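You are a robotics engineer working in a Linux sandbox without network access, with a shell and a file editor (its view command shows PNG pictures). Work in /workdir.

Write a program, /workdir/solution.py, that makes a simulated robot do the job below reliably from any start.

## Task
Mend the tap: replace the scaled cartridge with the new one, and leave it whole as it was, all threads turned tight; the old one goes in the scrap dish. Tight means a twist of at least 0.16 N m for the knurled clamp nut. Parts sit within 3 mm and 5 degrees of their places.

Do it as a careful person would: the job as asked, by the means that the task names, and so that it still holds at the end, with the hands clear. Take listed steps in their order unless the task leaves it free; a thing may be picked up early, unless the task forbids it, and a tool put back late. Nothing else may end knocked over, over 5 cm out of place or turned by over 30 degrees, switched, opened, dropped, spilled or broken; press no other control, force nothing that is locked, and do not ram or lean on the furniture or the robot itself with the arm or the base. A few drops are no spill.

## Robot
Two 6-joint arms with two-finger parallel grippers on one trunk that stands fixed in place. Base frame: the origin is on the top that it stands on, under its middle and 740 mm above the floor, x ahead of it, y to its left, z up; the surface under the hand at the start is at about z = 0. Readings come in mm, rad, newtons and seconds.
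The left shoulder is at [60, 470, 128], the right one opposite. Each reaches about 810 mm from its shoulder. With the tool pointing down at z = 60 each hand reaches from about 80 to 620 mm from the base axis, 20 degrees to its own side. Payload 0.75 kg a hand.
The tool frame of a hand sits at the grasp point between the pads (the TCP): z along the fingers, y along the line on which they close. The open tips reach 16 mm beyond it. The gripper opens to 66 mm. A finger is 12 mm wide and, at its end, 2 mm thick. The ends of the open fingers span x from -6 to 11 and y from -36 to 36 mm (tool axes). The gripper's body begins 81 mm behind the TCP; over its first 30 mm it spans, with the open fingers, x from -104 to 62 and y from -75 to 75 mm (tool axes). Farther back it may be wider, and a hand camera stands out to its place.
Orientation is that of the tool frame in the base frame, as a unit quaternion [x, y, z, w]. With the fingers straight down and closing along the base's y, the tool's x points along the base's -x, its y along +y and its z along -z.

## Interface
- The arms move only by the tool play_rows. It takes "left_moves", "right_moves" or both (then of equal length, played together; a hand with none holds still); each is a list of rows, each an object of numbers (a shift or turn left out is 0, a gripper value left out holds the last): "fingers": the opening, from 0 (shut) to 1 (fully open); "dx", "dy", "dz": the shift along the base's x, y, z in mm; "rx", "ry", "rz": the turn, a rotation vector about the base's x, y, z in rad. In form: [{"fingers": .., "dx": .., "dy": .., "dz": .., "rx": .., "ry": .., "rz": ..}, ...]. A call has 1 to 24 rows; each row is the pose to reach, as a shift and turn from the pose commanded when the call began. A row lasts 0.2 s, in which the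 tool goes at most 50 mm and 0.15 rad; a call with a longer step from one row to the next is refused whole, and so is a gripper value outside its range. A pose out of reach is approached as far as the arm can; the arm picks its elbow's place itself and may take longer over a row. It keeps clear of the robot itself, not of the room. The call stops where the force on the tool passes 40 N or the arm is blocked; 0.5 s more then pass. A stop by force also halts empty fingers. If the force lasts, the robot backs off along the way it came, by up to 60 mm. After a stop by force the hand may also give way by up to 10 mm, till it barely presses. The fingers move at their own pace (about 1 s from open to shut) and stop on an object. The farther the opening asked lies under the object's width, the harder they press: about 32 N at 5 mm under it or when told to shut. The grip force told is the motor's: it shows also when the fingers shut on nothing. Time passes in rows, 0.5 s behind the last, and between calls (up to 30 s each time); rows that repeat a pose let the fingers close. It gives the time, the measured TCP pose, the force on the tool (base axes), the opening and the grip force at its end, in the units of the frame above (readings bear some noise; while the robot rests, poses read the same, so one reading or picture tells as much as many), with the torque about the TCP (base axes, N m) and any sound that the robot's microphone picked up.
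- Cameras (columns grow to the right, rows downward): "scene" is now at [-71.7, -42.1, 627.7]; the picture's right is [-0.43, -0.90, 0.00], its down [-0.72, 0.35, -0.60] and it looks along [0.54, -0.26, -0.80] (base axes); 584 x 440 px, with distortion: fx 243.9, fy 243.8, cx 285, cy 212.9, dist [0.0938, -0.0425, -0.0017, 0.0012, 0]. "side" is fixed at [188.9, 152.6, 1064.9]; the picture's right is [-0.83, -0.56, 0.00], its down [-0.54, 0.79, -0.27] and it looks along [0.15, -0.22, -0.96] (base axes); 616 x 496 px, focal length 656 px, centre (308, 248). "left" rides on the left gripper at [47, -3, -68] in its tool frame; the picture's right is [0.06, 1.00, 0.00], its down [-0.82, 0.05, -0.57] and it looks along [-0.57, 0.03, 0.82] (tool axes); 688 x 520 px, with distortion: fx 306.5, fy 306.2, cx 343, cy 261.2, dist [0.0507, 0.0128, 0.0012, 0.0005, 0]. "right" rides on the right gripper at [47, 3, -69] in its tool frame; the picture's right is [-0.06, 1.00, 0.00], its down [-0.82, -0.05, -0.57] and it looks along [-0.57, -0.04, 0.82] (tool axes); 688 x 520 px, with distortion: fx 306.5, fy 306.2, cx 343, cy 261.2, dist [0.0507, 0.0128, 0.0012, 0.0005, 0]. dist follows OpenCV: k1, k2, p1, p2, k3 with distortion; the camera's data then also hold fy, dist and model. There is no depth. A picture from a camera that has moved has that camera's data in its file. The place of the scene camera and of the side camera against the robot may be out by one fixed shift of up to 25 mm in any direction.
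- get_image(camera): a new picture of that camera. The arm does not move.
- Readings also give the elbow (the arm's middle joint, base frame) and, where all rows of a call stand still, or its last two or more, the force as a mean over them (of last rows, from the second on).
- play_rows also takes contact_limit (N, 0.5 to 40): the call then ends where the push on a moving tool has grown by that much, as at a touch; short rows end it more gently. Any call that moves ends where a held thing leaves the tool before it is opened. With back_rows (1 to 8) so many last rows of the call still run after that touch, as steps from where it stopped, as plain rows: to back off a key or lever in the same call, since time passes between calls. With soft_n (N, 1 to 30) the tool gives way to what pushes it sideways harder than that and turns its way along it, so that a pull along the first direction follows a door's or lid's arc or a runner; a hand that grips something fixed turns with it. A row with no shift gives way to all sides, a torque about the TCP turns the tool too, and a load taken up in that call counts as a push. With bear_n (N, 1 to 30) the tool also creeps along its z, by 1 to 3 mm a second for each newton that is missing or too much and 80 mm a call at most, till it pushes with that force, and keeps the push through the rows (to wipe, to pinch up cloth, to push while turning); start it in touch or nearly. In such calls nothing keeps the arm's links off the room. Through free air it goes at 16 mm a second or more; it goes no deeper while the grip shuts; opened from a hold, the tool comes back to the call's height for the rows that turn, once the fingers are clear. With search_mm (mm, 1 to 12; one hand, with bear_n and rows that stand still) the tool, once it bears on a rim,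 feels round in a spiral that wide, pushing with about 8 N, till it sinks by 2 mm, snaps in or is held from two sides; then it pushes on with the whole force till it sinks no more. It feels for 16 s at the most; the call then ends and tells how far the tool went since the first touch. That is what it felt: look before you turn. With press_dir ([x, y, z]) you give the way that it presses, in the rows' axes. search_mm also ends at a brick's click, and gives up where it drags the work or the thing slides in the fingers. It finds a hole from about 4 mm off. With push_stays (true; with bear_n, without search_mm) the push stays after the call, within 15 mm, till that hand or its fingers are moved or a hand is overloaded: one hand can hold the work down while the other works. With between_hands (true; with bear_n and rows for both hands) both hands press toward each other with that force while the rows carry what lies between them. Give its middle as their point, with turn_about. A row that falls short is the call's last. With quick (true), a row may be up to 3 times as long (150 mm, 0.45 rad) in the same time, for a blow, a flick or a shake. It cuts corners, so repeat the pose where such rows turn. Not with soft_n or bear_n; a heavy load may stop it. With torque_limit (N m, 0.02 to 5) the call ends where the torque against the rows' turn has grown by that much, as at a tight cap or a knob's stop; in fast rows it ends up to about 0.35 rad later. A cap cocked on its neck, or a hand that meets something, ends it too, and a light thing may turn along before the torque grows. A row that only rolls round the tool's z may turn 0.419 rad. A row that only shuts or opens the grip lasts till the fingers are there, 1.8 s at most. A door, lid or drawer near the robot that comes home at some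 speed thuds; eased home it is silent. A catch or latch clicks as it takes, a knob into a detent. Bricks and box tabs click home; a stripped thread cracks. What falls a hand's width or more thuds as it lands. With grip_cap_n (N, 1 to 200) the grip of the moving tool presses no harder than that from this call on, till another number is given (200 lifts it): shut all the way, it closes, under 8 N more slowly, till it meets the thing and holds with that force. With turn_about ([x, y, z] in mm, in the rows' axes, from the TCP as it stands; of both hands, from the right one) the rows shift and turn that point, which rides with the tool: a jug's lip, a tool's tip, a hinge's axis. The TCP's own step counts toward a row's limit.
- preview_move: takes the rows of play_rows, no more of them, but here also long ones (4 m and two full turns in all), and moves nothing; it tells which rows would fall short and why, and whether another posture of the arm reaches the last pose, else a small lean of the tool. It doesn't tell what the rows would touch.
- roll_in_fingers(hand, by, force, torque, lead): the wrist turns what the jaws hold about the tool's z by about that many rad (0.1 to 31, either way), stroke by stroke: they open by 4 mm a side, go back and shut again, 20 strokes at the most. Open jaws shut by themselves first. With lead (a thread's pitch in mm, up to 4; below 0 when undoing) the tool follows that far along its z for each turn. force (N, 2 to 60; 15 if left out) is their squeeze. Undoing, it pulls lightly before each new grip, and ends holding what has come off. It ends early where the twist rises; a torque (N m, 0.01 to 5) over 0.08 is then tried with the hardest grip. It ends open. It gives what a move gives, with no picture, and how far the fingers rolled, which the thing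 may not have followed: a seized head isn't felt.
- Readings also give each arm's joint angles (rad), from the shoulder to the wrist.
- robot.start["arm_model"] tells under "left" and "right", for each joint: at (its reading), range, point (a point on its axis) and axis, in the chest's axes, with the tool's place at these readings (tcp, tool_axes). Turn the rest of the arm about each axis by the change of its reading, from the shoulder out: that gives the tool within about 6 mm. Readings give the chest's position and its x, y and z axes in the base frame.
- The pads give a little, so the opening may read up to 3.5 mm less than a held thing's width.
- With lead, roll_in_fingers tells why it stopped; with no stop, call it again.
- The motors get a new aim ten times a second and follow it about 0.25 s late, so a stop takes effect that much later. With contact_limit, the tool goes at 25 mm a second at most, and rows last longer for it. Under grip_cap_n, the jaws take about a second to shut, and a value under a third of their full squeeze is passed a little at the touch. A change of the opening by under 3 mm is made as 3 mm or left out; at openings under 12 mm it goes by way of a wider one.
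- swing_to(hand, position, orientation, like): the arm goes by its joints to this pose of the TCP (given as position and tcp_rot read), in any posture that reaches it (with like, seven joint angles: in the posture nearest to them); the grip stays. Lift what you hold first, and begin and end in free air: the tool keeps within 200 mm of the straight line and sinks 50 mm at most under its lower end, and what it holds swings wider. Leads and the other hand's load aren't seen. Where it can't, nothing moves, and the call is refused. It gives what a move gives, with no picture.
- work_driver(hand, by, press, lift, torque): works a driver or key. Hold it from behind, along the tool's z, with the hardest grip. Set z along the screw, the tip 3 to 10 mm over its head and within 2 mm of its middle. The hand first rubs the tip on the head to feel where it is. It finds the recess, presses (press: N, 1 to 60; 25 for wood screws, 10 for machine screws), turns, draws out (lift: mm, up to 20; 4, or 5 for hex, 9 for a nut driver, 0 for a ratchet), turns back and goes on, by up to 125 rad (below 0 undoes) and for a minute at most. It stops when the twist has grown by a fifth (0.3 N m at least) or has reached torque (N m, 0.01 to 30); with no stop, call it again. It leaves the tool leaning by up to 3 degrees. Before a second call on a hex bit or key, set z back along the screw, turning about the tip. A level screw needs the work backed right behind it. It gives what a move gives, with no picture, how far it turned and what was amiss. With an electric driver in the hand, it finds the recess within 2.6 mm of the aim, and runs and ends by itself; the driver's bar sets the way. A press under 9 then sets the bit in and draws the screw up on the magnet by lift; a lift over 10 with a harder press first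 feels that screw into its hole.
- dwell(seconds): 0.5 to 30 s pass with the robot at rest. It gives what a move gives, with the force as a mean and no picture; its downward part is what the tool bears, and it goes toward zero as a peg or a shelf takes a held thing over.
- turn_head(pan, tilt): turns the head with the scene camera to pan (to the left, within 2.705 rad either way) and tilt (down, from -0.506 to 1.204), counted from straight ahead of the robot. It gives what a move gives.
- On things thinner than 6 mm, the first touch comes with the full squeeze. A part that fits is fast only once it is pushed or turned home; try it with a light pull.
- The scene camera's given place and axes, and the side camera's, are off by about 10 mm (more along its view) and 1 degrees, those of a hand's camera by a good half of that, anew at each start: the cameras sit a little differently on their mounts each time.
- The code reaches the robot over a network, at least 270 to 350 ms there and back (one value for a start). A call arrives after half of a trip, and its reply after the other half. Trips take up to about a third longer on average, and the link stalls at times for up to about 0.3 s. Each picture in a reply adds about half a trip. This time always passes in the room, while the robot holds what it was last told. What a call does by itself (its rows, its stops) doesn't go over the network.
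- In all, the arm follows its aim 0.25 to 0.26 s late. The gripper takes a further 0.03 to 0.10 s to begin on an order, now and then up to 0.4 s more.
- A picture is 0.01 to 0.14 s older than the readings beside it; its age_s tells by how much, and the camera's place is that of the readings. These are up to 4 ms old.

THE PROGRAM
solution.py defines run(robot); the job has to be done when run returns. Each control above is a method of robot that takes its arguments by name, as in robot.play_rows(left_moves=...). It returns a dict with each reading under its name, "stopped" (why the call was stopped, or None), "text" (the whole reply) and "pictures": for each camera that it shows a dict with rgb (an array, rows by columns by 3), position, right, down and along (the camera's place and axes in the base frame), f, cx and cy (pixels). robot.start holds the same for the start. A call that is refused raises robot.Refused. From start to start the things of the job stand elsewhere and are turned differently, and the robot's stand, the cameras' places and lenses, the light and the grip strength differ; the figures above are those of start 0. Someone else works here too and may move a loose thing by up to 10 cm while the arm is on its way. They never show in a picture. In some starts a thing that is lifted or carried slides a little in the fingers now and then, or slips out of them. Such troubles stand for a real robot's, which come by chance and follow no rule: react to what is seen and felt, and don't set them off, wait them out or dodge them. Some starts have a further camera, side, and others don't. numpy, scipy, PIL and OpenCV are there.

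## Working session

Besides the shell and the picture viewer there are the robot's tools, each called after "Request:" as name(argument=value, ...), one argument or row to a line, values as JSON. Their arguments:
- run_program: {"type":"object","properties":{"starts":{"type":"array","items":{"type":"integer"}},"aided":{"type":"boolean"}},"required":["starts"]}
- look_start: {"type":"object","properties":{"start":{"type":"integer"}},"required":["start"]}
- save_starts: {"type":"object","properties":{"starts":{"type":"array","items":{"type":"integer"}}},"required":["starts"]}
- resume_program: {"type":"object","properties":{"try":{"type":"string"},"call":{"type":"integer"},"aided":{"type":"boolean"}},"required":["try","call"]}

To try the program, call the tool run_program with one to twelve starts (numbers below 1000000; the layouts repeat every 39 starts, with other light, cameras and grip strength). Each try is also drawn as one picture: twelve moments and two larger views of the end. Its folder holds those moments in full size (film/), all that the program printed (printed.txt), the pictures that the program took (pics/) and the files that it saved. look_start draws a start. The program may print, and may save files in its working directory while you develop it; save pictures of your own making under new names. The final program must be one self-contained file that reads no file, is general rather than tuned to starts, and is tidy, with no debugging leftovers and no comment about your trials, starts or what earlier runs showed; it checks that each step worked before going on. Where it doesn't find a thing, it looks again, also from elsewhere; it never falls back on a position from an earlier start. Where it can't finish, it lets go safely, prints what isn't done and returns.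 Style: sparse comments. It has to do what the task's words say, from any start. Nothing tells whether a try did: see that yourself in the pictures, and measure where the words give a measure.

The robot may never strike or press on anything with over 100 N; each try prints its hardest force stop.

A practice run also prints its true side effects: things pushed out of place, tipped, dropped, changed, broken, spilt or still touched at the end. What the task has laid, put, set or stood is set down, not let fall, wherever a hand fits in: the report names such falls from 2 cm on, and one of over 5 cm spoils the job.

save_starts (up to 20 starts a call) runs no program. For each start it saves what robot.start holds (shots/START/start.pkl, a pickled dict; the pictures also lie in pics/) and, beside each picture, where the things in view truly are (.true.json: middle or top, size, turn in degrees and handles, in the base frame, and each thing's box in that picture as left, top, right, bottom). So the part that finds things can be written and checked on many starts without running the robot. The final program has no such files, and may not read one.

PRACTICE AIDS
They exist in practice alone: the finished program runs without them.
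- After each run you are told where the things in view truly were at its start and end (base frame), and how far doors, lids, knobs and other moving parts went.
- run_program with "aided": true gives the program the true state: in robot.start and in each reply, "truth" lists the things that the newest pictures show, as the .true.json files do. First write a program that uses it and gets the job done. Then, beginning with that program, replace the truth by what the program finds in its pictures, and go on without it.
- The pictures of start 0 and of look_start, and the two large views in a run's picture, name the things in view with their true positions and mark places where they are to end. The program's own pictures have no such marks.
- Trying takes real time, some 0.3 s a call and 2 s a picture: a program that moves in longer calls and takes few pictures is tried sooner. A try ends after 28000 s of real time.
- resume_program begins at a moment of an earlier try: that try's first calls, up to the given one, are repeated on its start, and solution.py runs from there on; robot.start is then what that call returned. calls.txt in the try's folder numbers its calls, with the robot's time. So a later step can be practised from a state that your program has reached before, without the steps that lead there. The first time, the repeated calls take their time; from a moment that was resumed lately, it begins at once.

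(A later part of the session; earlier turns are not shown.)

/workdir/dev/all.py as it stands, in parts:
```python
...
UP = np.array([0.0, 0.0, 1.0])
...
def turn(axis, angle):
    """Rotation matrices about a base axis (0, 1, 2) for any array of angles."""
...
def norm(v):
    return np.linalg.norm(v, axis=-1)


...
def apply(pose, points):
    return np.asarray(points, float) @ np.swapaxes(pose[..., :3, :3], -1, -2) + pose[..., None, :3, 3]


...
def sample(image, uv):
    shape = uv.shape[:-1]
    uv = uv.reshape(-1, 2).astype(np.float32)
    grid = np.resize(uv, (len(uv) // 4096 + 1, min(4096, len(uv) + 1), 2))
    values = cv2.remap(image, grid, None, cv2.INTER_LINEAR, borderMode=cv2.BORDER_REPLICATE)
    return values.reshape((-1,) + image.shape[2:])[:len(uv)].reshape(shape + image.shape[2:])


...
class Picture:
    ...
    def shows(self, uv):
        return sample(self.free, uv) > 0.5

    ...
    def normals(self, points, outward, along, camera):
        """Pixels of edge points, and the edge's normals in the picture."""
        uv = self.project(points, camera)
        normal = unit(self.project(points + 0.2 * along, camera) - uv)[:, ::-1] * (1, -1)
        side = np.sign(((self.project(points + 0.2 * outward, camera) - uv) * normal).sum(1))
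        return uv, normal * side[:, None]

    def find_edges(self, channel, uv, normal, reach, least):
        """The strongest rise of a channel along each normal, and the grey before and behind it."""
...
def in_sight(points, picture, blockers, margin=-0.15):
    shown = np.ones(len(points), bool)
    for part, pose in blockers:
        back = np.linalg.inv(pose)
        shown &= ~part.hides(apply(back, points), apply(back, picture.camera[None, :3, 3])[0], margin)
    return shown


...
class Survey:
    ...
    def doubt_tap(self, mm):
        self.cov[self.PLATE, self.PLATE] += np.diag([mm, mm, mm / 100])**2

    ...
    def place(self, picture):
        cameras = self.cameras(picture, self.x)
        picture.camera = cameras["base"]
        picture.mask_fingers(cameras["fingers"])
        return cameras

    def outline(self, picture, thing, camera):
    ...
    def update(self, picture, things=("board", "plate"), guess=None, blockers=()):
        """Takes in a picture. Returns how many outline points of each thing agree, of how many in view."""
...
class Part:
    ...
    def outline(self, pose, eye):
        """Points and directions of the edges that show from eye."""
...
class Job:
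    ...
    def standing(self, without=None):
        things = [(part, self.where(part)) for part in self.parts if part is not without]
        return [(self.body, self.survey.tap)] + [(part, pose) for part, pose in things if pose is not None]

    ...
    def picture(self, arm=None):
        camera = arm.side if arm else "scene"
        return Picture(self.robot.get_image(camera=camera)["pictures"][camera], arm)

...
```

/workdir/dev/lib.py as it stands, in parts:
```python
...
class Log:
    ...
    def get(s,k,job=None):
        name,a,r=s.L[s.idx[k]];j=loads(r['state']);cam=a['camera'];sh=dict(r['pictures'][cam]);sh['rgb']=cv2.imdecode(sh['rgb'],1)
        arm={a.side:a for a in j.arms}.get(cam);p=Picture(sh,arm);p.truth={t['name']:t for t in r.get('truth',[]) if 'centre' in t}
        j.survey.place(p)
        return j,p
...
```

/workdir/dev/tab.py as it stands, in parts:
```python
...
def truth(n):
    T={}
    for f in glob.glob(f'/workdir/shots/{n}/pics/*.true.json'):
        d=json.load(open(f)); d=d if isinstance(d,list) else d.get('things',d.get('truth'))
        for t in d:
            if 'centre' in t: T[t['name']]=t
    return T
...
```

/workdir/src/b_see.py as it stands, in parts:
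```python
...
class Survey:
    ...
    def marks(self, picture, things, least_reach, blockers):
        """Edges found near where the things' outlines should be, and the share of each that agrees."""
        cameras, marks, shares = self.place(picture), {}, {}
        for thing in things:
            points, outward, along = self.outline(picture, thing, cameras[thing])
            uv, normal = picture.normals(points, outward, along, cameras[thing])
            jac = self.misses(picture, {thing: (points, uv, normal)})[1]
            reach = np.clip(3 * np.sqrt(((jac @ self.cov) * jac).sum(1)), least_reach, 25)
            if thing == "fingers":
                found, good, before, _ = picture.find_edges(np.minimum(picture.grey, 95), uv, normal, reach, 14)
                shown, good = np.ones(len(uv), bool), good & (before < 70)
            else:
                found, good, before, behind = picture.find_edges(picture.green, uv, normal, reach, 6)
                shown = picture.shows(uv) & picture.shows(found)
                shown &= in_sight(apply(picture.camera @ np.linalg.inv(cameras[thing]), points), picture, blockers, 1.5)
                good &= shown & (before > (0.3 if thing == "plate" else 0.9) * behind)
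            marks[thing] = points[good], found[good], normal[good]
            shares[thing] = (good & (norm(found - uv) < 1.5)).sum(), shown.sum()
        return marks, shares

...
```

```bash
cd /workdir && cut -c1-150 runs/013_start1/printed.txt | sed -n 1,80p; cat dev/lag.py
```

```text
A [  0.   0. -40.] p [  0.68  -4.75 -54.78] dq [   0.3  -57.9  269.5    0.1 -192.1    0. ] F [ 10.38 -14.88   6.71] [ 0.16  0.19 -0.03]
A [ 0.  0. 40.] p [-1.14 -2.32 -6.54] dq [   0.1   53.2 -257.7    0.   186.7    0. ] F [-8.91 12.21 -9.25] [-0.22 -0.06 -0.04]
A [  0.   0. -40.] p [  0.93  -5.12 -55.42] dq [  -0.   -50.5  255.7   -0.  -185.9    0. ] F [ 10.57 -14.5    6.67] [ 0.13  0.14 -0.02]
A [ 0.  0. 40.] p [-0.75 -2.17 -5.32] dq [  -0.7   54.7 -267.3   -0.3  193.2    1. ] F [-8.67 11.75 -9.25] [-0.24 -0.06 -0.01]
A [  0.   0. -40.] p [  0.46  -4.16 -54.78] dq [   0.4  -59.3  272.4    0.1 -194.    -1. ] F [ 10.46 -14.87   6.63] [ 0.15  0.17 -0.01]
A [ 0.  0. 40.] p [-0.7  -2.7  -5.98] dq [   0.1   59.7 -270.7    0.   191.5    1. ] F [-8.87 12.21 -9.04] [-0.21 -0.14 -0.04]
A [  0.   0. -40.] p [  0.71  -5.44 -55.2 ] dq [   0.9  -54.3  263.5    0.4 -189.4    0. ] F [ 10.52 -14.64   6.42] [ 0.15  0.14 -0.03]
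A [ 0.  0. 40.] p [-0.78 -3.   -6.48] dq [  -0.4   54.1 -261.4   -0.2  187.5    2. ] F [-8.25 12.34 -9.15] [-0.22 -0.07 -0.06]
B [  0.   0. -40.] p [  0.44  -4.71 -54.8 ] dq [   0.1  -56.5  263.9    0.  -186.8   -2. ] F [  9.4 -14.1   6. ] [ 0.05  0.09 -0.01]
B [ 0.  0. 40.] p [-1.55 -2.02 -9.95] dq [   0.    38.9 -221.4    0.   162.1    2. ] F [-7.5 11.9 -8.2] [-0.11 -0.04 -0.03]
B [  0.   0. -40.] p [  0.45  -4.5  -55.08] dq [  -0.3  -39.8  223.8   -0.1 -163.4   -2. ] F [ 10.6 -14.2   5.6] [0.07 0.09 0.01]
B [ 0.  0. 40.] p [-0.66 -2.38 -7.65] dq [  -0.7   51.4 -251.7   -0.3  179.8    0. ] F [-8.9 11.2 -9. ] [-0.1  -0.01 -0.02]
C [  0.   0. -40.] p [  0.33  -4.59 -54.89] dq [   1.   -52.2  252.3    0.4 -180.7    0. ] F [ 10.72 -14.37   6.52] [0.15 0.18 0.01]
C [ 0.  0. 40.] p [-1.   -2.67 -5.99] dq [  -0.1   56.2 -265.2   -0.1  188.7    0. ] F [-8.97 13.01 -9.89] [-0.18 -0.09 -0.06]
C [  0.   0. -40.] p [  0.3   -4.74 -55.49] dq [   0.3  -55.9  266.8    0.1 -190.2    0. ] F [ 10.55 -14.75   6.53] [ 0.14  0.19 -0.02]
C [ 0.  0. 40.] p [-0.9  -2.95 -6.53] dq [  -0.2   57.3 -267.3   -0.1  190.1    0. ] F [-9.12 12.51 -9.58] [-0.21 -0.05 -0.03]
 [  0.   0. -20.] p [  0.9   -5.55 -34.96] dq [  0.1 -23.7 141.7   0.1 -98.    0. ] F [ 11.8 -15.4   8.1] [0.17 0.14 0.  ]
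z [ 0.  0. -1.] p [  1.08  -5.73 -36.07] dq [-0.1  0.1  3.8 -0.  -3.3  0. ] F [ 11.5 -15.6   8. ] [ 0.13  0.19 -0.03]
z [ 0.  0. -1.] p [  1.12  -5.5  -37.81] dq [-0.3 -2.3  9.9 -0.1 -6.2  0. ] F [ 11.2 -17.    8. ] [ 0.14  0.14 -0.01]
z [ 0.  0. -1.] p [  1.38  -5.76 -39.  ] dq [-0.1 -1.6  6.7 -0.  -6.6  0. ] F [ 11.1 -15.9   8.3] [ 0.15  0.17 -0.02]
z [ 0.  0. -1.] p [  1.21  -5.5  -39.11] dq [-0.  -2.4  4.3 -0.  -2.5  0. ] F [ 10.7 -16.2   7.7] [ 0.16  0.15 -0.02]
z [ 0.  0. -1.] p [  1.4   -6.06 -40.42] dq [ 0.3 -0.   4.6  0.1 -5.4  0. ] F [ 10.8 -14.9   8.7] [ 0.14  0.2  -0.07]
z [ 0.  0. -1.] p [  1.13  -5.69 -42.01] dq [ 0.  -3.  10.4  0.  -5.6  0. ] F [ 11.7 -15.9   8.2] [0.11 0.17 0.01]
z [ 0.  0. -1.] p [  1.13  -5.69 -42.01] dq [0. 0. 0. 0. 0. 0.] F [ 10.8 -15.5   7.2] [ 0.18  0.18 -0.04]
z [ 0.  0. -1.] p [  0.83  -5.38 -43.72] dq [ 0.1 -4.2 12.8  0.  -8.1  0. ] F [ 10.9 -15.1   7.3] [ 0.14  0.18 -0.02]
z [ 0.  0. -1.] p [  0.91  -5.56 -43.95] dq [ 0.1 -0.5  1.6  0.  -2.3  0. ] F [ 12.  -14.2   7.1] [0.1  0.15 0.01]
z [ 0.  0. -1.] p [  1.11  -5.67 -45.28] dq [-0.2 -0.7  5.7 -0.1 -4.9  0. ] F [ 11.8 -15.4   7. ] [0.14 0.15 0.02]
z [ 0.  0. -1.] p [  0.82  -5.28 -45.61] dq [ 0.  -3.5  6.8  0.  -3.9  0. ] F [  9.6 -13.3   6.1] [ 0.12  0.16 -0.02]
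z [ 0.  0. -1.] p [  0.68  -4.85 -47.02] dq [-0.3 -4.1 11.5 -0.1 -7.4  0. ] F [ 10.2 -14.3   6.6] [ 0.16  0.18 -0.01]
z [ 0.  0. -1.] p [  0.69  -5.23 -48.3 ] dq [ 0.4 -0.5  5.2  0.2 -5.1  0. ] F [ 10.5 -15.4   7.5] [ 0.19  0.18 -0.05]
z [ 0.  0. -1.] p [  0.83  -5.29 -49.51] dq [-0.1 -0.7  5.2 -0.1 -4.4  0. ] F [ 11.2 -15.7   7.3] [ 0.17  0.18 -0.06]
t [0.41 0.29 0.  ] p [  0.83  -5.29 -49.51] dq [0. 0. 0. 0. 0. 0.] F [ 10.9 -16.1   7. ] [ 0.15  0.18 -0.05]
t [0.41 0.29 0.  ] p [  0.62  -5.07 -49.72] dq [ 0.1 -2.   3.9  0.  -2.2  0. ] F [ 10.6 -15.3   6.8] [0.18 0.2  0.01]
t [0.41 0.29 0.  ] p [  1.05  -4.85 -49.59] dq [-0.9  0.9 -2.  -0.4  1.5  0. ] F [ 5.5 -7.5  0.3] [-0.14 -0.05 -0.01]
t [0.41 0.29 0.  ] p [  1.05  -4.85 -49.59] dq [0. 0. 0. 0. 0. 0.] F [ 5.4 -6.6 -0.1] [-0.1   0.    0.03]
t [0.41 0.29 0.  ] p [  1.85  -4.26 -49.68] dq [-2.1  0.1  0.1 -0.1  0.  -1. ] F [  9.  -13.2   5.7] [0.1  0.16 0.01]
t [0.41 0.29 0.  ] p [  2.28  -3.94 -49.68] dq [-1.3 -0.   0.   0.3  0.  -2. ] F [  9.4 -12.2   5.6] [0.15 0.18 0.  ]
t [0.41 0.29 0.  ] p [  2.47  -3.68 -49.68] dq [-0.6 -0.1  0.2 -0.2  0.3  0. ] F [  9.1 -13.2   5.6] [0.16 0.13 0.03]
t [0.41 0.29 0.  ] p [  2.47  -3.68 -49.68] dq [0. 0. 0. 0. 0. 0.] F [  9.4 -12.    5.5] [0.12 0.16 0.05]
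t [0.41 0.29 0.  ] p [  3.22  -3.27 -49.59] dq [-1.7  0.  -0.3 -0.3 -0.3 -2. ] F [ 5.9 -7.6 -0.1] [-0.14 -0.03 -0.04]
t [0.41 0.29 0.  ] p [  3.74  -2.86 -49.59] dq [-1.5 -0.   0.   0.2  0.1 -2. ] F [ 4.4 -7.3  0.1] [-0.1   0.   -0.03]
t [-0.41 -0.29 -0.  ] p [  3.9   -2.73 -49.68] dq [-0.7  0.1  0.1  0.6  0.1  0. ] F [  7.8 -12.    3.5] [-0.05 -0.01 -0.01]
t [-0.41 -0.29 -0.  ] p [  3.9   -2.73 -49.68] dq [0. 0. 0. 0. 0. 0.] F [  8.5 -10.9   3.5] [-0.04  0.03  0.03]
t [-0.41 -0.29 -0.  ] p [  3.9   -2.73 -49.68] dq [ 0.  0.  0.  0.  0. -1.] F [ 7.3 -8.9  2.1] [-0.11  0.    0.  ]
t [-0.41 -0.29 -0.  ] p [  3.54  -2.96 -49.21] dq [ 1.1 -1.3  0.4 -0.4 -0.9  1. ] F [ 10.7 -13.7   5.9] [ 0.04  0.04 -0.02]
t [-0.41 -0.29 -0.  ] p [  2.65  -3.64 -49.11] dq [ 2.4 -0.1 -0.2  0.2 -0.1  2. ] F [  8.2 -10.7   4.6] [ 0.05  0.08 -0.03]
t [-0.41 -0.29 -0.  ] p [  2.65  -3.64 -49.11] dq [0. 0. 0. 0. 0. 0.] F [  9.4 -12.3   5.2] [0.03 0.1  0.01]
t [-0.41 -0.29 -0.  ] p [  1.89  -4.13 -49.24] dq [ 2.1 -0.2  0.8 -0.4 -0.4  2. ] F [  7.9 -10.3   2.9] [ 0.    0.08 -0.06]
t [-0.41 -0.29 -0.  ] p [  1.89  -4.13 -49.24] dq [0. 0. 0. 0. 0. 0.] F [  7.4 -11.    3.3] [-0.05  0.06 -0.04]
t [-0.41 -0.29 -0.  ] p [  0.88  -4.42 -49.24] dq [ 2.1  0.1 -0.1  0.   1.9  2. ] F [ 4.2 -4.  -2.8] [-0.22 -0.09 -0.04]
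t [-0.41 -0.29 -0.  ] p [  0.88  -4.42 -49.24] dq [0. 0. 0. 0. 0. 0.] F [ 3.  -3.8 -1.8] [-0.2  -0.09 -0.02]
r [ 0.29 -0.41  0.  ] p [  0.88  -4.42 -49.24] dq [0. 0. 0. 0. 0. 0.] F [ 3.5 -3.1 -2. ] [-0.22 -0.08 -0.01]
r [ 0.29 -0.41  0.  ] p [  0.81  -4.54 -48.4 ] dq [ 0.2  0.5 -3.6  0.1  2.3  0. ] F [ 0.6 -1.2 -2.8] [-0.07 -0.06  0.03]
r [ 0.29 -0.41  0.  ] p [  0.81  -4.54 -48.4 ] dq [0. 0. 0. 0. 0. 0.] F [ 0.6 -0.6 -2.9] [-0.09 -0.02 -0.04]
r [ 0.29 -0.41  0.  ] p [  0.89  -4.88 -46.61] dq [ 0.3  0.1 -6.5  0.1  2.5  0. ] F [-2.1  4.  -6.2] [-0.21 -0.08 -0.02]
r [ 0.29 -0.41  0.  ] p [  0.88  -4.96 -46.43] dq [ 0.1 -0.2 -0.3  0.  -0.2  0. ] F [-2.9  4.1 -5.5] [-0.17 -0.06  0.04]
r [ 0.29 -0.41  0.  ] p [  1.29  -5.39 -43.12] dq [ -0.2   0.1 -11.7  -0.1   4.2   0. ] F [-2.5  2.6 -2.2] [-0.06  0.03 -0.02]
r [ 0.29 -0.41  0.  ] p [  1.33  -5.44 -42.98] dq [-0.   0.4 -1.1  0.   0.6  0. ] F [-4.3  5.4 -3.6] [-0.08  0.06 -0.02]
r [ 0.29 -0.41  0.  ] p [  1.33  -5.44 -42.98] dq [0. 0. 0. 0. 0. 0.] F [-3.4  4.4 -4.1] [-0.07 -0.02 -0.02]
r [ 0.29 -0.41  0.  ] p [  1.76  -5.96 -41.9 ] dq [-0.1  0.1 -3.9 -0.  -1.   0. ] F [-7.2 10.4 -7. ] [-0.2  -0.09  0.01]
r [ 0.29 -0.41  0.  ] p [  1.76  -5.96 -41.9 ] dq [0. 0. 0. 0. 0. 0.] F [-7.  10.5 -7.1] [-0.2  -0.09 -0.02]
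r [ 0.29 -0.41  0.  ] p [  1.8   -6.01 -41.77] dq [-0.   0.4 -1.1  0.   0.6  1. ] F [-7.9 11.2 -6.6] [-0.12 -0.03 -0.04]
r [ 0.29 -0.41  0.  ] p [  2.61  -7.3  -40.42] dq [  0.2   8.  -17.7   0.1   8.    0. ] F [-7.9 11.2 -7.3] [-0.22 -0.06 -0.01]
r [-0.29  0.41 -0.  ] p [  2.56  -7.24 -40.47] dq [ 0.  -0.6  1.2  0.  -0.7  0. ] F [-0.3  0.   1.7] [ 0.11  0.13 -0.05]
r [-0.29  0.41 -0.  ] p [  2.56  -7.24 -40.47] dq [0. 0. 0. 0. 0. 0.] F [-0.5  1.2  0.2] [-0.07  0.03 -0.01]
r [-0.29  0.41 -0.  ] p [  2.56  -7.24 -40.47] dq [0. 0. 0. 0. 0. 0.] F [0.2 2.  0.7] [-0.08  0.03 -0.05]
r [-0.29  0.41 -0.  ] p [  2.58  -6.9  -42.88] dq [-0.4 -0.5  9.2 -0.2 -4.4 -1. ] F [ 5.6 -6.4  5.3] [ 0.15  0.16 -0.03]
r [-0.29  0.41 -0.  ] p [  2.58  -6.9  -42.88] dq [0. 0. 0. 0. 0. 0.] F [ 4.8 -7.8  5.9] [ 0.14  0.2  -0.05]
r [-0.29  0.41 -0.  ] p [  2.25  -6.37 -45.43] dq [-0.1 -0.8 10.1 -0.  -3.4  0. ] F [  8.  -10.6   5.8] [0.15 0.16 0.01]
r [-0.29  0.41 -0.  ] p [  2.18  -6.31 -46.6 ] dq [ 0.   0.3  3.6  0.  -1.6  0. ] F [  8.4 -10.8   6.2] [ 0.18  0.17 -0.03]
r [-0.29  0.41 -0.  ] p [  1.89  -6.29 -48.  ] dq [ 0.4 -0.   4.9  0.2 -2.1  0. ] F [  9.  -13.3   6.9] [ 0.11  0.2  -0.01]
r [-0.29  0.41 -0.  ] p [  1.89  -6.29 -48.  ] dq [0. 0. 0. 0. 0. 0.] F [  9.4 -12.3   5.9] [ 0.18  0.17 -0.03]
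r [-0.29  0.41 -0.  ] p [  1.77  -5.61 -50.3 ] dq [-0.6 -1.9 11.1 -0.2 -5.   0. ] F [  7.9 -10.6   5.1] [ 0.04  0.09 -0.01]
r [-0.29  0.41 -0.  ] p [  1.77  -5.61 -50.3 ] dq [0. 0. 0. 0. 0. 0.] F [ 8.1 -9.5  3.2] [ 0.01  0.07 -0.03]
r [-0.29  0.41 -0.  ] p [  1.18  -5.18 -49.61] dq [ 0.4 -3.2  2.7  0.2 -0.2  0. ] F [ 10.6 -14.6   7.7] [ 0.14  0.13 -0.02]
real 121 cpu 1 calls 78 pics 0 t 134
from lib import *
def lags(G,side):
    a=Arm(Fake(G.start),side);C=a.tool(a.reading);out=[]
    for i,(name,k,r) in enumerate(G.L):
        if name!='play_rows' or side+'_moves' not in k: continue
        q0=a.reading.copy();a.take(r);Q=[]
        for row in k[side+'_moves']:
            P=frame(C[:3,3]+[row['dx'],row['dy'],row['dz']],from_rotvec([row['rx'],row['ry'],row['rz']])@C[:3,:3]);Q.append(a.joints(P,Q[-1][5] if Q else q0[5]))
        C=P
        if r['stopped']: C=a.tool(a.reading)
        out.append((i+1,np.array(Q),q0,a.reading.copy(),a.force,a.moment,a.width,r['stopped']))
    return a,out
if __name__=='__main__':
    G=Log(sys.argv[1]);a,out=lags(G,sys.argv[2])
    np.set_printoptions(precision=1,suppress=True,linewidth=200,formatter={'float':lambda v:f'{v:6.1f}'})
    for i,Q,q0,q,F,M,w,st in out:
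        p=a.tool(q)[:3,3]
        print(f'{i:3d} n{len(Q):2d} r{norm((p-a.shoulder)[:2]):4.0f} z{p[2]:4.0f} moved',np.clip((q-q0)*1e3,-99,99),'lead',(Q[-1]-q)*1e3,'F',F)
```

```bash
cd /workdir && cat dev/v.py; head -42 runs/012_start1/printed.txt | cut -c1-140; cd dev && python3 v.py 012 4 0.55 - 2 3 4 5 6 7 8 9 10 11 12 13 14 15 16 17
```

```text
from lib import *
# v.py run cols scale crop|- pictures...
G=Log(sys.argv[1]);cols=int(sys.argv[2]);sc=float(sys.argv[3]);ims=[]
for k in sys.argv[5:]:
    raw=k[-1]=='r';k=int(k.strip('r'))
    j,p=G.get(k)
    if raw: im=cv2.resize(p.shot['rgb'][...,::-1],None,fx=max(sc,1),fy=max(sc,1),interpolation=cv2.INTER_CUBIC)
    else:
        j.survey.update(p,blockers=j.standing());im=overlay(j,p,max(sc,1))
    if sys.argv[4]!='-':
        a,b,c,d=(np.array(sys.argv[4].split(','),float)*max(sc,1)).astype(int);im=im[b:d,a:c].copy()
    cv2.putText(im,str(k),(3,22),0,.8,(0,255,255),2);ims.append(im)
tile(ims,cols,scale=min(sc,1))
   0 p0   == 0 find the tap t 0 real 0
   7 p2      search 0.75 69 100 [323.6   90.43] [345.    91.     0.93]
   9 p3      search 0.65 62 100 [327.51  88.09] [336.   112.     0.93]
  11 p4      look 47 100 [328.72  88.5 ] [ 0.6  -0.06  0.28  0.29  0.37 -0.11]
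  11 p4   facing [np.float64(1.606959372289323), np.float64(3.2045059132526905)]
  13 p5      look 72 80 [328.66  88.7 ] [ 0.35 -0.07 -0.36 -0.06 -0.59 -0.27]
  15 p6      look 78 81 [328.94  88.75] [-0.3   0.31  0.42 -0.25  0.32  0.1 ]
  17 p7      look 80 80 [329.12  88.6 ] [ 0.2   0.22  0.11 -0.13  0.12 -0.25]
  19 p8      look 74 83 [328.92  88.51] [ 0.27  0.22  0.28 -0.16  0.05 -0.29]
  21 p9      look 62 74 [328.59  88.42] [ 0.57  0.5   0.06  0.13 -0.35 -0.62]
  25 p10     search 0.68 77 100 [333.81  85.95] [330.   124.     7.22]
  28 p11     search 0.47 21 88 [332.44  86.59] [360.   103.     8.68]
  30 p12     search 0.72 63 100 [329.09  88.12] [342.   103.     7.21]
  32 p13     look 49 65 [328.96  87.88] [ 0.7   0.39  0.99  0.77  0.78 -0.38]
  35 p14     look 37 86 [329.05  87.76] [ 0.06 -0.5  -0.43 -0.41 -0.16 -0.32]
  35 p14     search 0.63 38 100 [318.69  94.54] [330.   109.     7.22]
  38 p15     look 18 69 [318.91  94.04] [-0.96 -0.3  -0.62 -0.4  -0.66  0.07]
  38 p15     search 0.47 6 93 [332.19 115.51] [354.   112.     5.68]
  40 p16     look 7 70 [318.97  94.14] [-0.83 -0.32 -0.48 -0.63 -0.39 -0.09]
  40 p16     search 0.55 53 70 [328.49  87.12] [342.   109.     7.21]
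  42 p17     look 30 57 [328.75  87.3 ] [-0.15  0.26  0.64 -0.36  0.89 -0.37]
  42 p17     look 77 84 [329.46  87.25] [0. 0. 0. 0. 0. 0.]
  42 p17     look 67 82 [327.35  86.93] [ 0. -0.  0.  0.  0. -0.]
  42 p17     look 60 87 [328.8   86.99] [-0.54 -0.25 -0.03 -0.21  0.16  0.18]
  42 p17     look 48 80 [329.05  88.32] [ 0.65 -0.15  0.13  0.33  0.26 -0.11]
  42 p17     look 73 81 [329.27  88.43] [ 0.38 -0.12 -0.42 -0.04 -0.64 -0.25]
  42 p17     look 78 81 [329.26  88.58] [-0.3   0.36  0.43 -0.27  0.32  0.11]
  42 p17     look 80 80 [329.21  88.5 ] [ 0.29  0.27  0.18 -0.13  0.21 -0.25]
  42 p17     look 75 84 [329.14  88.34] [ 0.29  0.28  0.33 -0.13  0.09 -0.3 ]
  42 p17     look 62 74 [328.98  88.19] [ 0.62  0.52  0.09  0.19 -0.3  -0.6 ]
  42 p17     look 76 85 [329.49  87.92] [ 0.  0. -0. -0.  0.  0.]
  42 p17     look 62 86 [328.95  88.12] [-0.29 -0.2  -0.12 -0.08  0.03  0.12]
  42 p17     look 49 65 [328.92  87.87] [ 0.62  0.38  0.98  0.75  0.81 -0.33]
  42 p17     look 37 86 [329.02  87.75] [ 0.02 -0.47 -0.44 -0.45 -0.16 -0.31]
  42 p17     search 0.63 38 100 [318.62  94.61] [330.   109.     7.22]
  42 p17     look 7 70 [318.91  94.18] [-0.83 -0.33 -0.48 -0.63 -0.37 -0.1 ]
  42 p17     search 0.55 53 70 [328.48  87.08] [342.   109.     7.21]
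  42 p17     look 30 57 [328.74  87.29] [-0.17  0.26  0.62 -0.38  0.9  -0.37]
  42 p17  calib [ 0.1  -0.18  0.41  0.42 -3.06  3.24] [2.01 2.07 1.56] [-0.77 -0.42  0.44  1.08 -1.74 -0.54] [ 1.3  -7.38  0.38]
  42 p17  == 1 take off the lever t 100 real 118
  42 p17   plan lever left [-99.93   0.  ] [248.69 259.68   8.  ]
  46 p18     look 24 35 [329.01  87.82] [-0.31  0.25  0.21 -0.44  0.17  0.12]
```

View /workdir/dev/m.png

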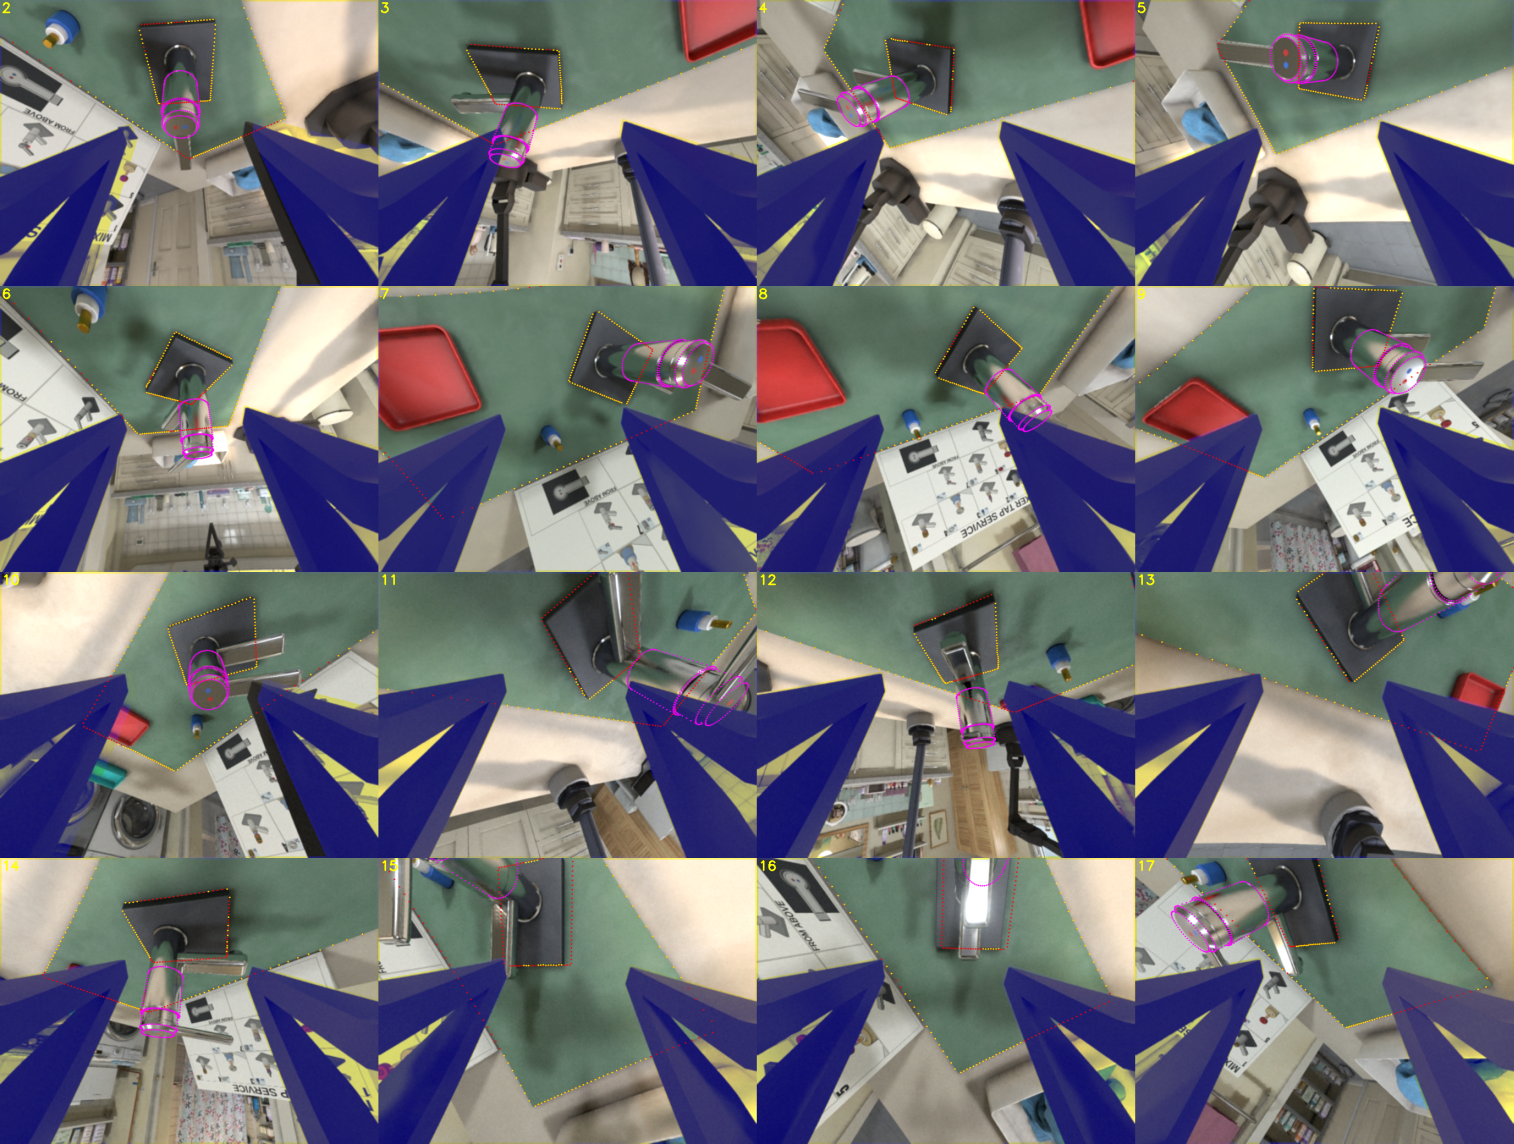

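```bash
cd /workdir/dev && cat > t6.py <<'E'
from lib import *
G=Log(sys.argv[1]);jf,_=G.get(18)
rows=[]
for k in range(2,18):
    j,p=G.get(k);S=jf.survey;x,c=S.x.copy(),S.cov.copy()
    p.arm=[a for a in jf.arms if a.side==p.arm.side][0]
    S.update(p,blockers=jf.standing())
    cam=S.place(p)['plate'];pts,out,al=S.outline(p,'plate',cam);uv,n=p.normals(pts,out,al,cam)
    f,g,be,bh=p.find_edges(p.green,uv,n,np.full(len(uv),4.),2)
    sh=p.shows(uv)&in_sight(apply(p.camera@np.linalg.inv(cam),pts),p,jf.standing(),1.5)
    rise=sample(p.green,f+1.5*n)-sample(p.green,f-1.5*n)
    for i in np.flatnonzero(sh&g): rows.append((k,((f-uv)*n).sum(1)[i],rise[i],be[i],bh[i],pts[i,2]))
    S.x,S.cov=x,c
R=np.array(rows)
for nm,m in(('top',R[:,5]>15),('foot',R[:,5]<15)):
  for lo,hi in((2,4),(4,6),(6,9),(9,99)):
    for r0,r1 in((0,.3),(.3,.5),(.5,9)):
        s=m&(R[:,2]>=lo)&(R[:,2]<hi)&(R[:,3]/R[:,4]>=r0)&(R[:,3]/R[:,4]<r1)
        if s.sum()>2: print(nm,lo,hi,r0,s.sum(),'median',np.median(R[s,1]).round(2),'mad',np.median(abs(R[s,1]-np.median(R[s,1]))).round(2),'within1.5',(abs(R[s,1])<1.5).mean().round(2))
E
python3 t6.py 012; python3 v.py 012 2 2.2 150,0,480,260 3 14 4 11
```

```text
top 2 4 0.5 5 median 1.1 mad 0.84 within1.5 0.6
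top 4 6 0.5 22 median -0.1 mad 0.32 within1.5 0.77
top 6 9 0.5 94 median -0.08 mad 0.19 within1.5 0.99
top 9 99 0.5 485 median -0.18 mad 0.18 within1.5 1.0
foot 2 4 0.3 4 median -0.1 mad 0.56 within1.5 1.0
foot 2 4 0.5 21 median -0.54 mad 0.86 within1.5 0.67
foot 4 6 0 5 median -0.34 mad 0.3 within1.5 1.0
foot 4 6 0.3 95 median -0.27 mad 0.35 within1.5 0.99
foot 4 6 0.5 90 median -0.3 mad 0.5 within1.5 0.87
foot 6 9 0 7 median -0.27 mad 0.55 within1.5 1.0
foot 6 9 0.3 130 median -0.18 mad 0.21 within1.5 1.0
foot 6 9 0.5 155 median -0.25 mad 0.28 within1.5 0.97
foot 9 99 0.3 9 median -0.25 mad 0.19 within1.5 1.0
foot 9 99 0.5 28 median -0.15 mad 0.11 within1.5 1.0
```

View /workdir/dev/m.png

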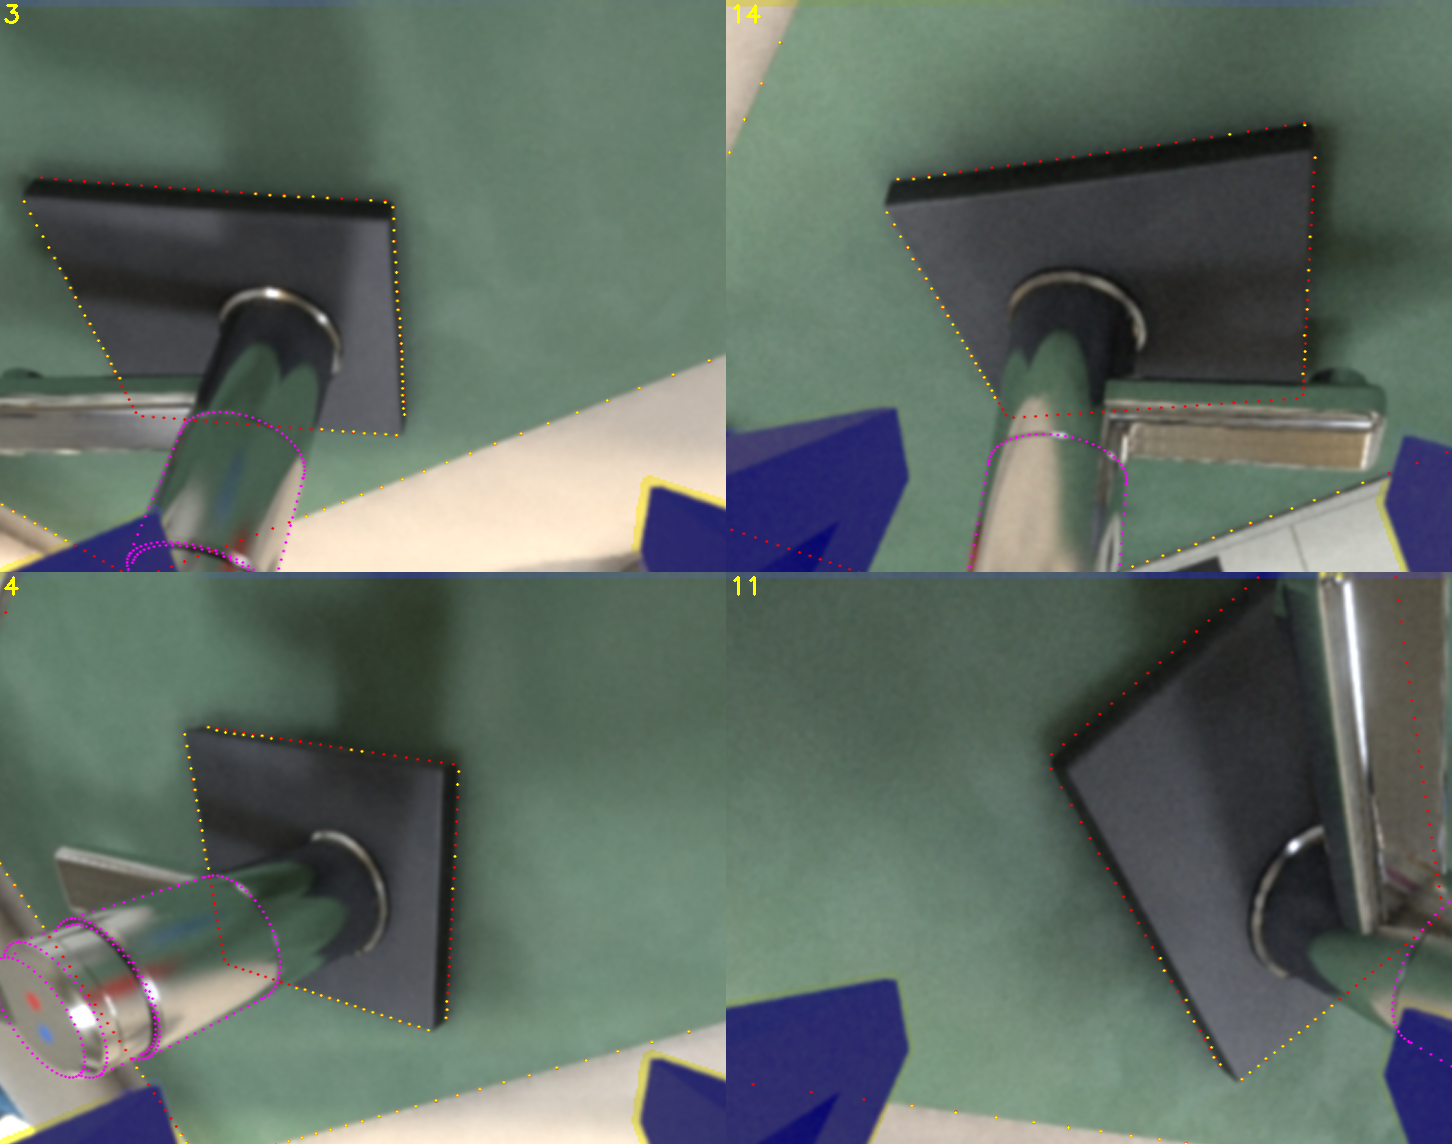

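```bash
cd /workdir/dev && python3 - <<'E'
import re
p='/workdir/src/b_see.py';s=open(p).read()
s=s.replace("picture.find_edges(picture.green, uv, normal, reach, 6)","picture.find_edges(picture.green, uv, normal, reach, 4)")
s=s.replace("good &= shown & (before > (0.3 if thing == \"plate\" else 0.9) * behind)","good &= shown & ((thing == \"plate\") | (before > 0.9 * behind))")
open(p,'w').write(s)
E
python3 v.py 012 3 1.5 130,60,560,440 18r 19r 20r 23r 24r 25r 28r 29r 30r
```

```text
(no output)
```

View /workdir/dev/m.png

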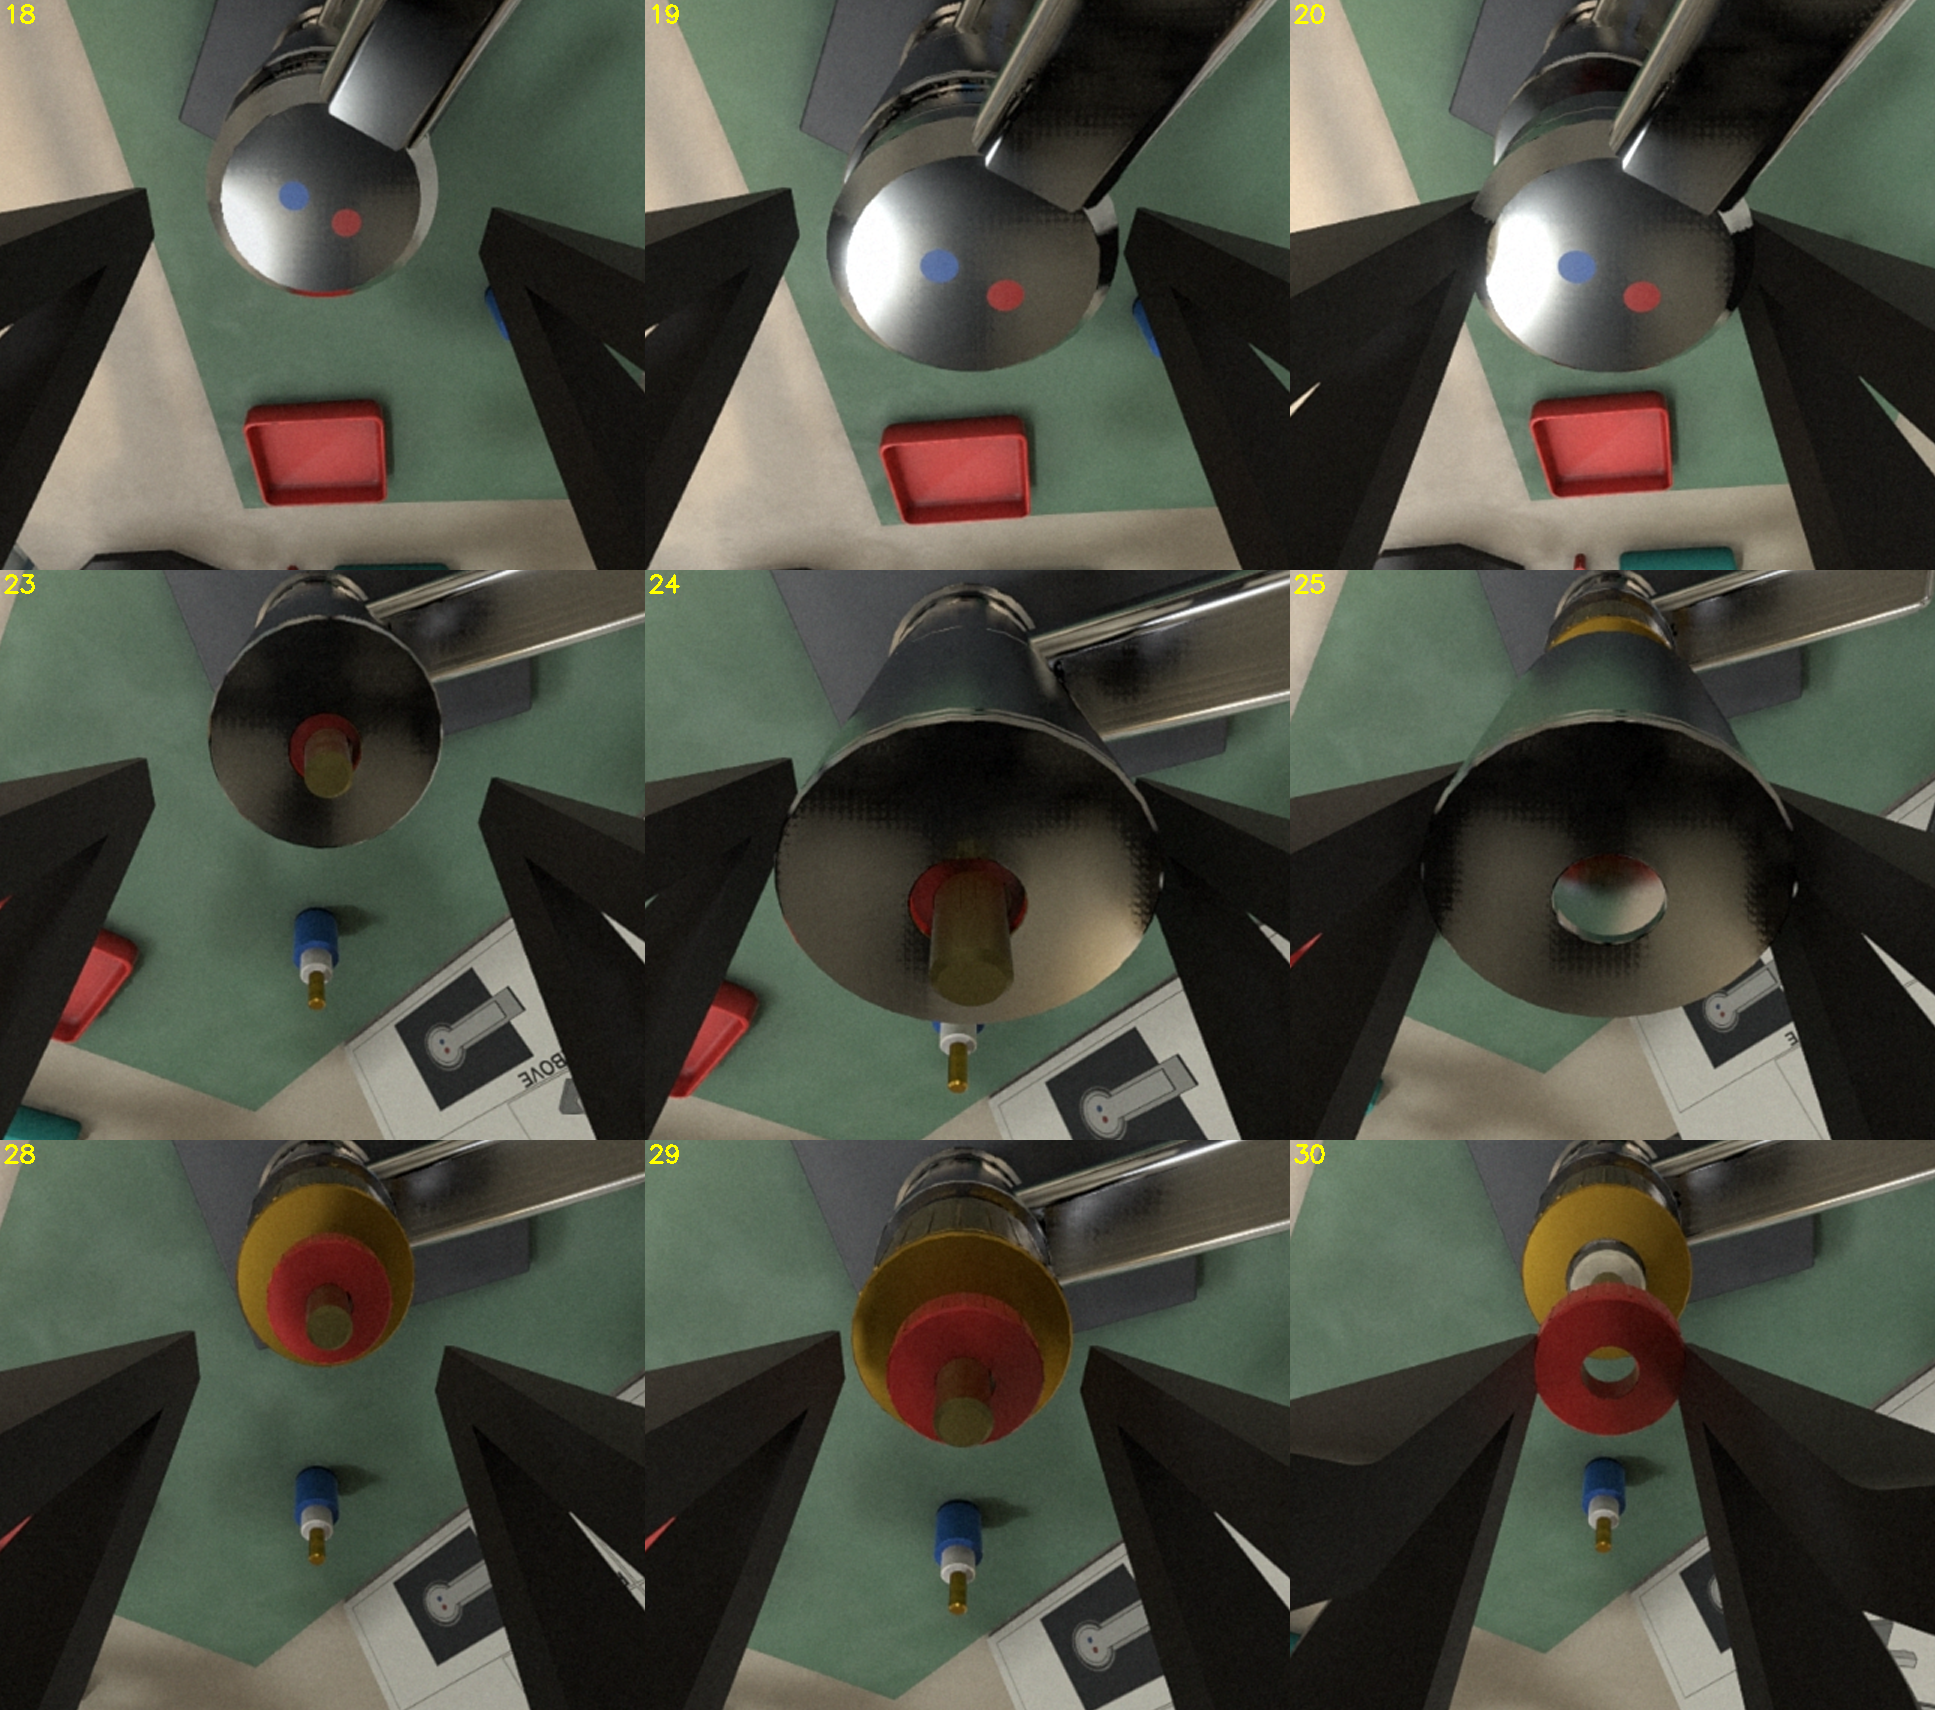

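```bash
cd /workdir/dev && cat > circ.py <<'E'
from lib import *
from scipy.optimize import minimize
def views(G,ks):
    out=[]
    for k in ks:
        j,p=G.get(k);j.survey.doubt_tap(1);j.survey.update(p,blockers=j.standing());j.survey.place(p);out.append((j,p))
    return out
def score(V,v,fr,arc=None):
    x,y,r,z=v;s=0
    for j,p in V:
        F=fr(j);ax=turn(2,np.linspace(0,2*np.pi,120,endpoint=False));pts=apply(F,r*ax[...,0]+(x,y,z));out=ax[...,0]@F[:3,:3].T
        uv,n=p.normals(pts,out,np.cross(UP,out),p.camera)
        c=norm(sample(p.root,uv+n)-sample(p.root,uv-n));w=p.shows(uv)
        if arc: w=w&(((p.camera[:3,3]-pts)*out).sum(1)*arc>0)
        s+=(w*c/(c+1)).sum()/max(w.sum(),30)
    return s/len(V)
def fitc(V,name,r,z,fr=lambda j:j.survey.tap,xy=None,arc=None,dz=3):
    best=None
    rng=np.random.default_rng(0)
    for t in range(12):
        v0=np.array([0,0,r,z],float)+(t>0)*rng.uniform(-1,1,4)*(2,2,1,dz)
        if xy is not None:
            o=minimize(lambda v:-score(V,np.r_[xy,v],fr,arc),v0[2:],method='Nelder-Mead',options=dict(initial_simplex=v0[2:]+np.vstack([[0,0],np.eye(2)*.7]),xatol=.02,fatol=1e-4));o.x=np.r_[xy,o.x]
        else: o=minimize(lambda v:-score(V,v,fr,arc),v0,method='Nelder-Mead',options=dict(initial_simplex=v0+np.vstack([[0]*4,np.eye(4)*.8]),xatol=.02,fatol=1e-4))
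        if best is None or o.fun<best.fun: best=o
    print(name,best.x,round(-best.fun,2));return best.x
if __name__=='__main__':
    G=Log('012')
    V=views(G,[18,19]);fitc(V,'lever top',20.5,186);fitc(V,'lever shoulder',24,182)
    V=views(G,[5,7,9,10,18,19]);fitc(V,'lever top',20.5,186);fitc(V,'lever shoulder',24,182)
    V=views(G,[23,24]);fitc(V,'shroud top',25,160);fitc(V,'hole',7.5,160);fitc(V,'stem',4.5,172)
    V=views(G,[28,29]);fitc(V,'ring top',15,157);fitc(V,'nut top',23,145);fitc(V,'stem',4.5,172);fitc(V,'ring hole',5.5,157)
    V=views(G,[28,29,30]);fitc(V,'nut top',23,145)
    V=views(G,[30]);fitc(V,'boss',10,149,dz=0);fitc(V,'nuthole',11,145,dz=0)
    for k in (1,18): print({n:(t['centre'],t['size']) for n,t in G.get(k)[1].truth.items()})
E
python3 circ.py
```

```text
lever top [  1.25   0.31  19.5  186.49] 0.63
lever shoulder [ -0.35  -0.57  20.43 183.63] 0.59
lever top [  0.11  -0.29  20.11 184.18] 0.56
lever shoulder [  0.17  -0.33  24.13 180.24] 0.54
shroud top [  0.26   0.    25.22 160.87] 0.75
hole [  0.13  -0.33   8.17 160.2 ] 0.57
stem [  0.38  -1.28   5.   172.22] 0.53
ring top [  0.8   -1.14  14.74 158.49] 0.59
nut top [  0.55   0.74  21.89 149.19] 0.69
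stem [  0.64  -1.14   4.99 172.55] 0.62
ring hole [  0.81  -2.12   5.64 157.35] 0.41
nut top [  0.55   0.72  21.96 149.12] 0.65
boss [  1.22   3.02   8.36 146.76] 0.53
nuthole [  0.43   2.77   8.19 145.64] 0.53Traceback (most recent call last):
  File "/workdir/dev/circ.py", line 35, in <module>
    for k in (1,18): print({n:(t['centre'],t['size']) for n,t in G.get(k)[1].truth.items()})
                                           ~^^^^^^^^
KeyError: 'size'
```

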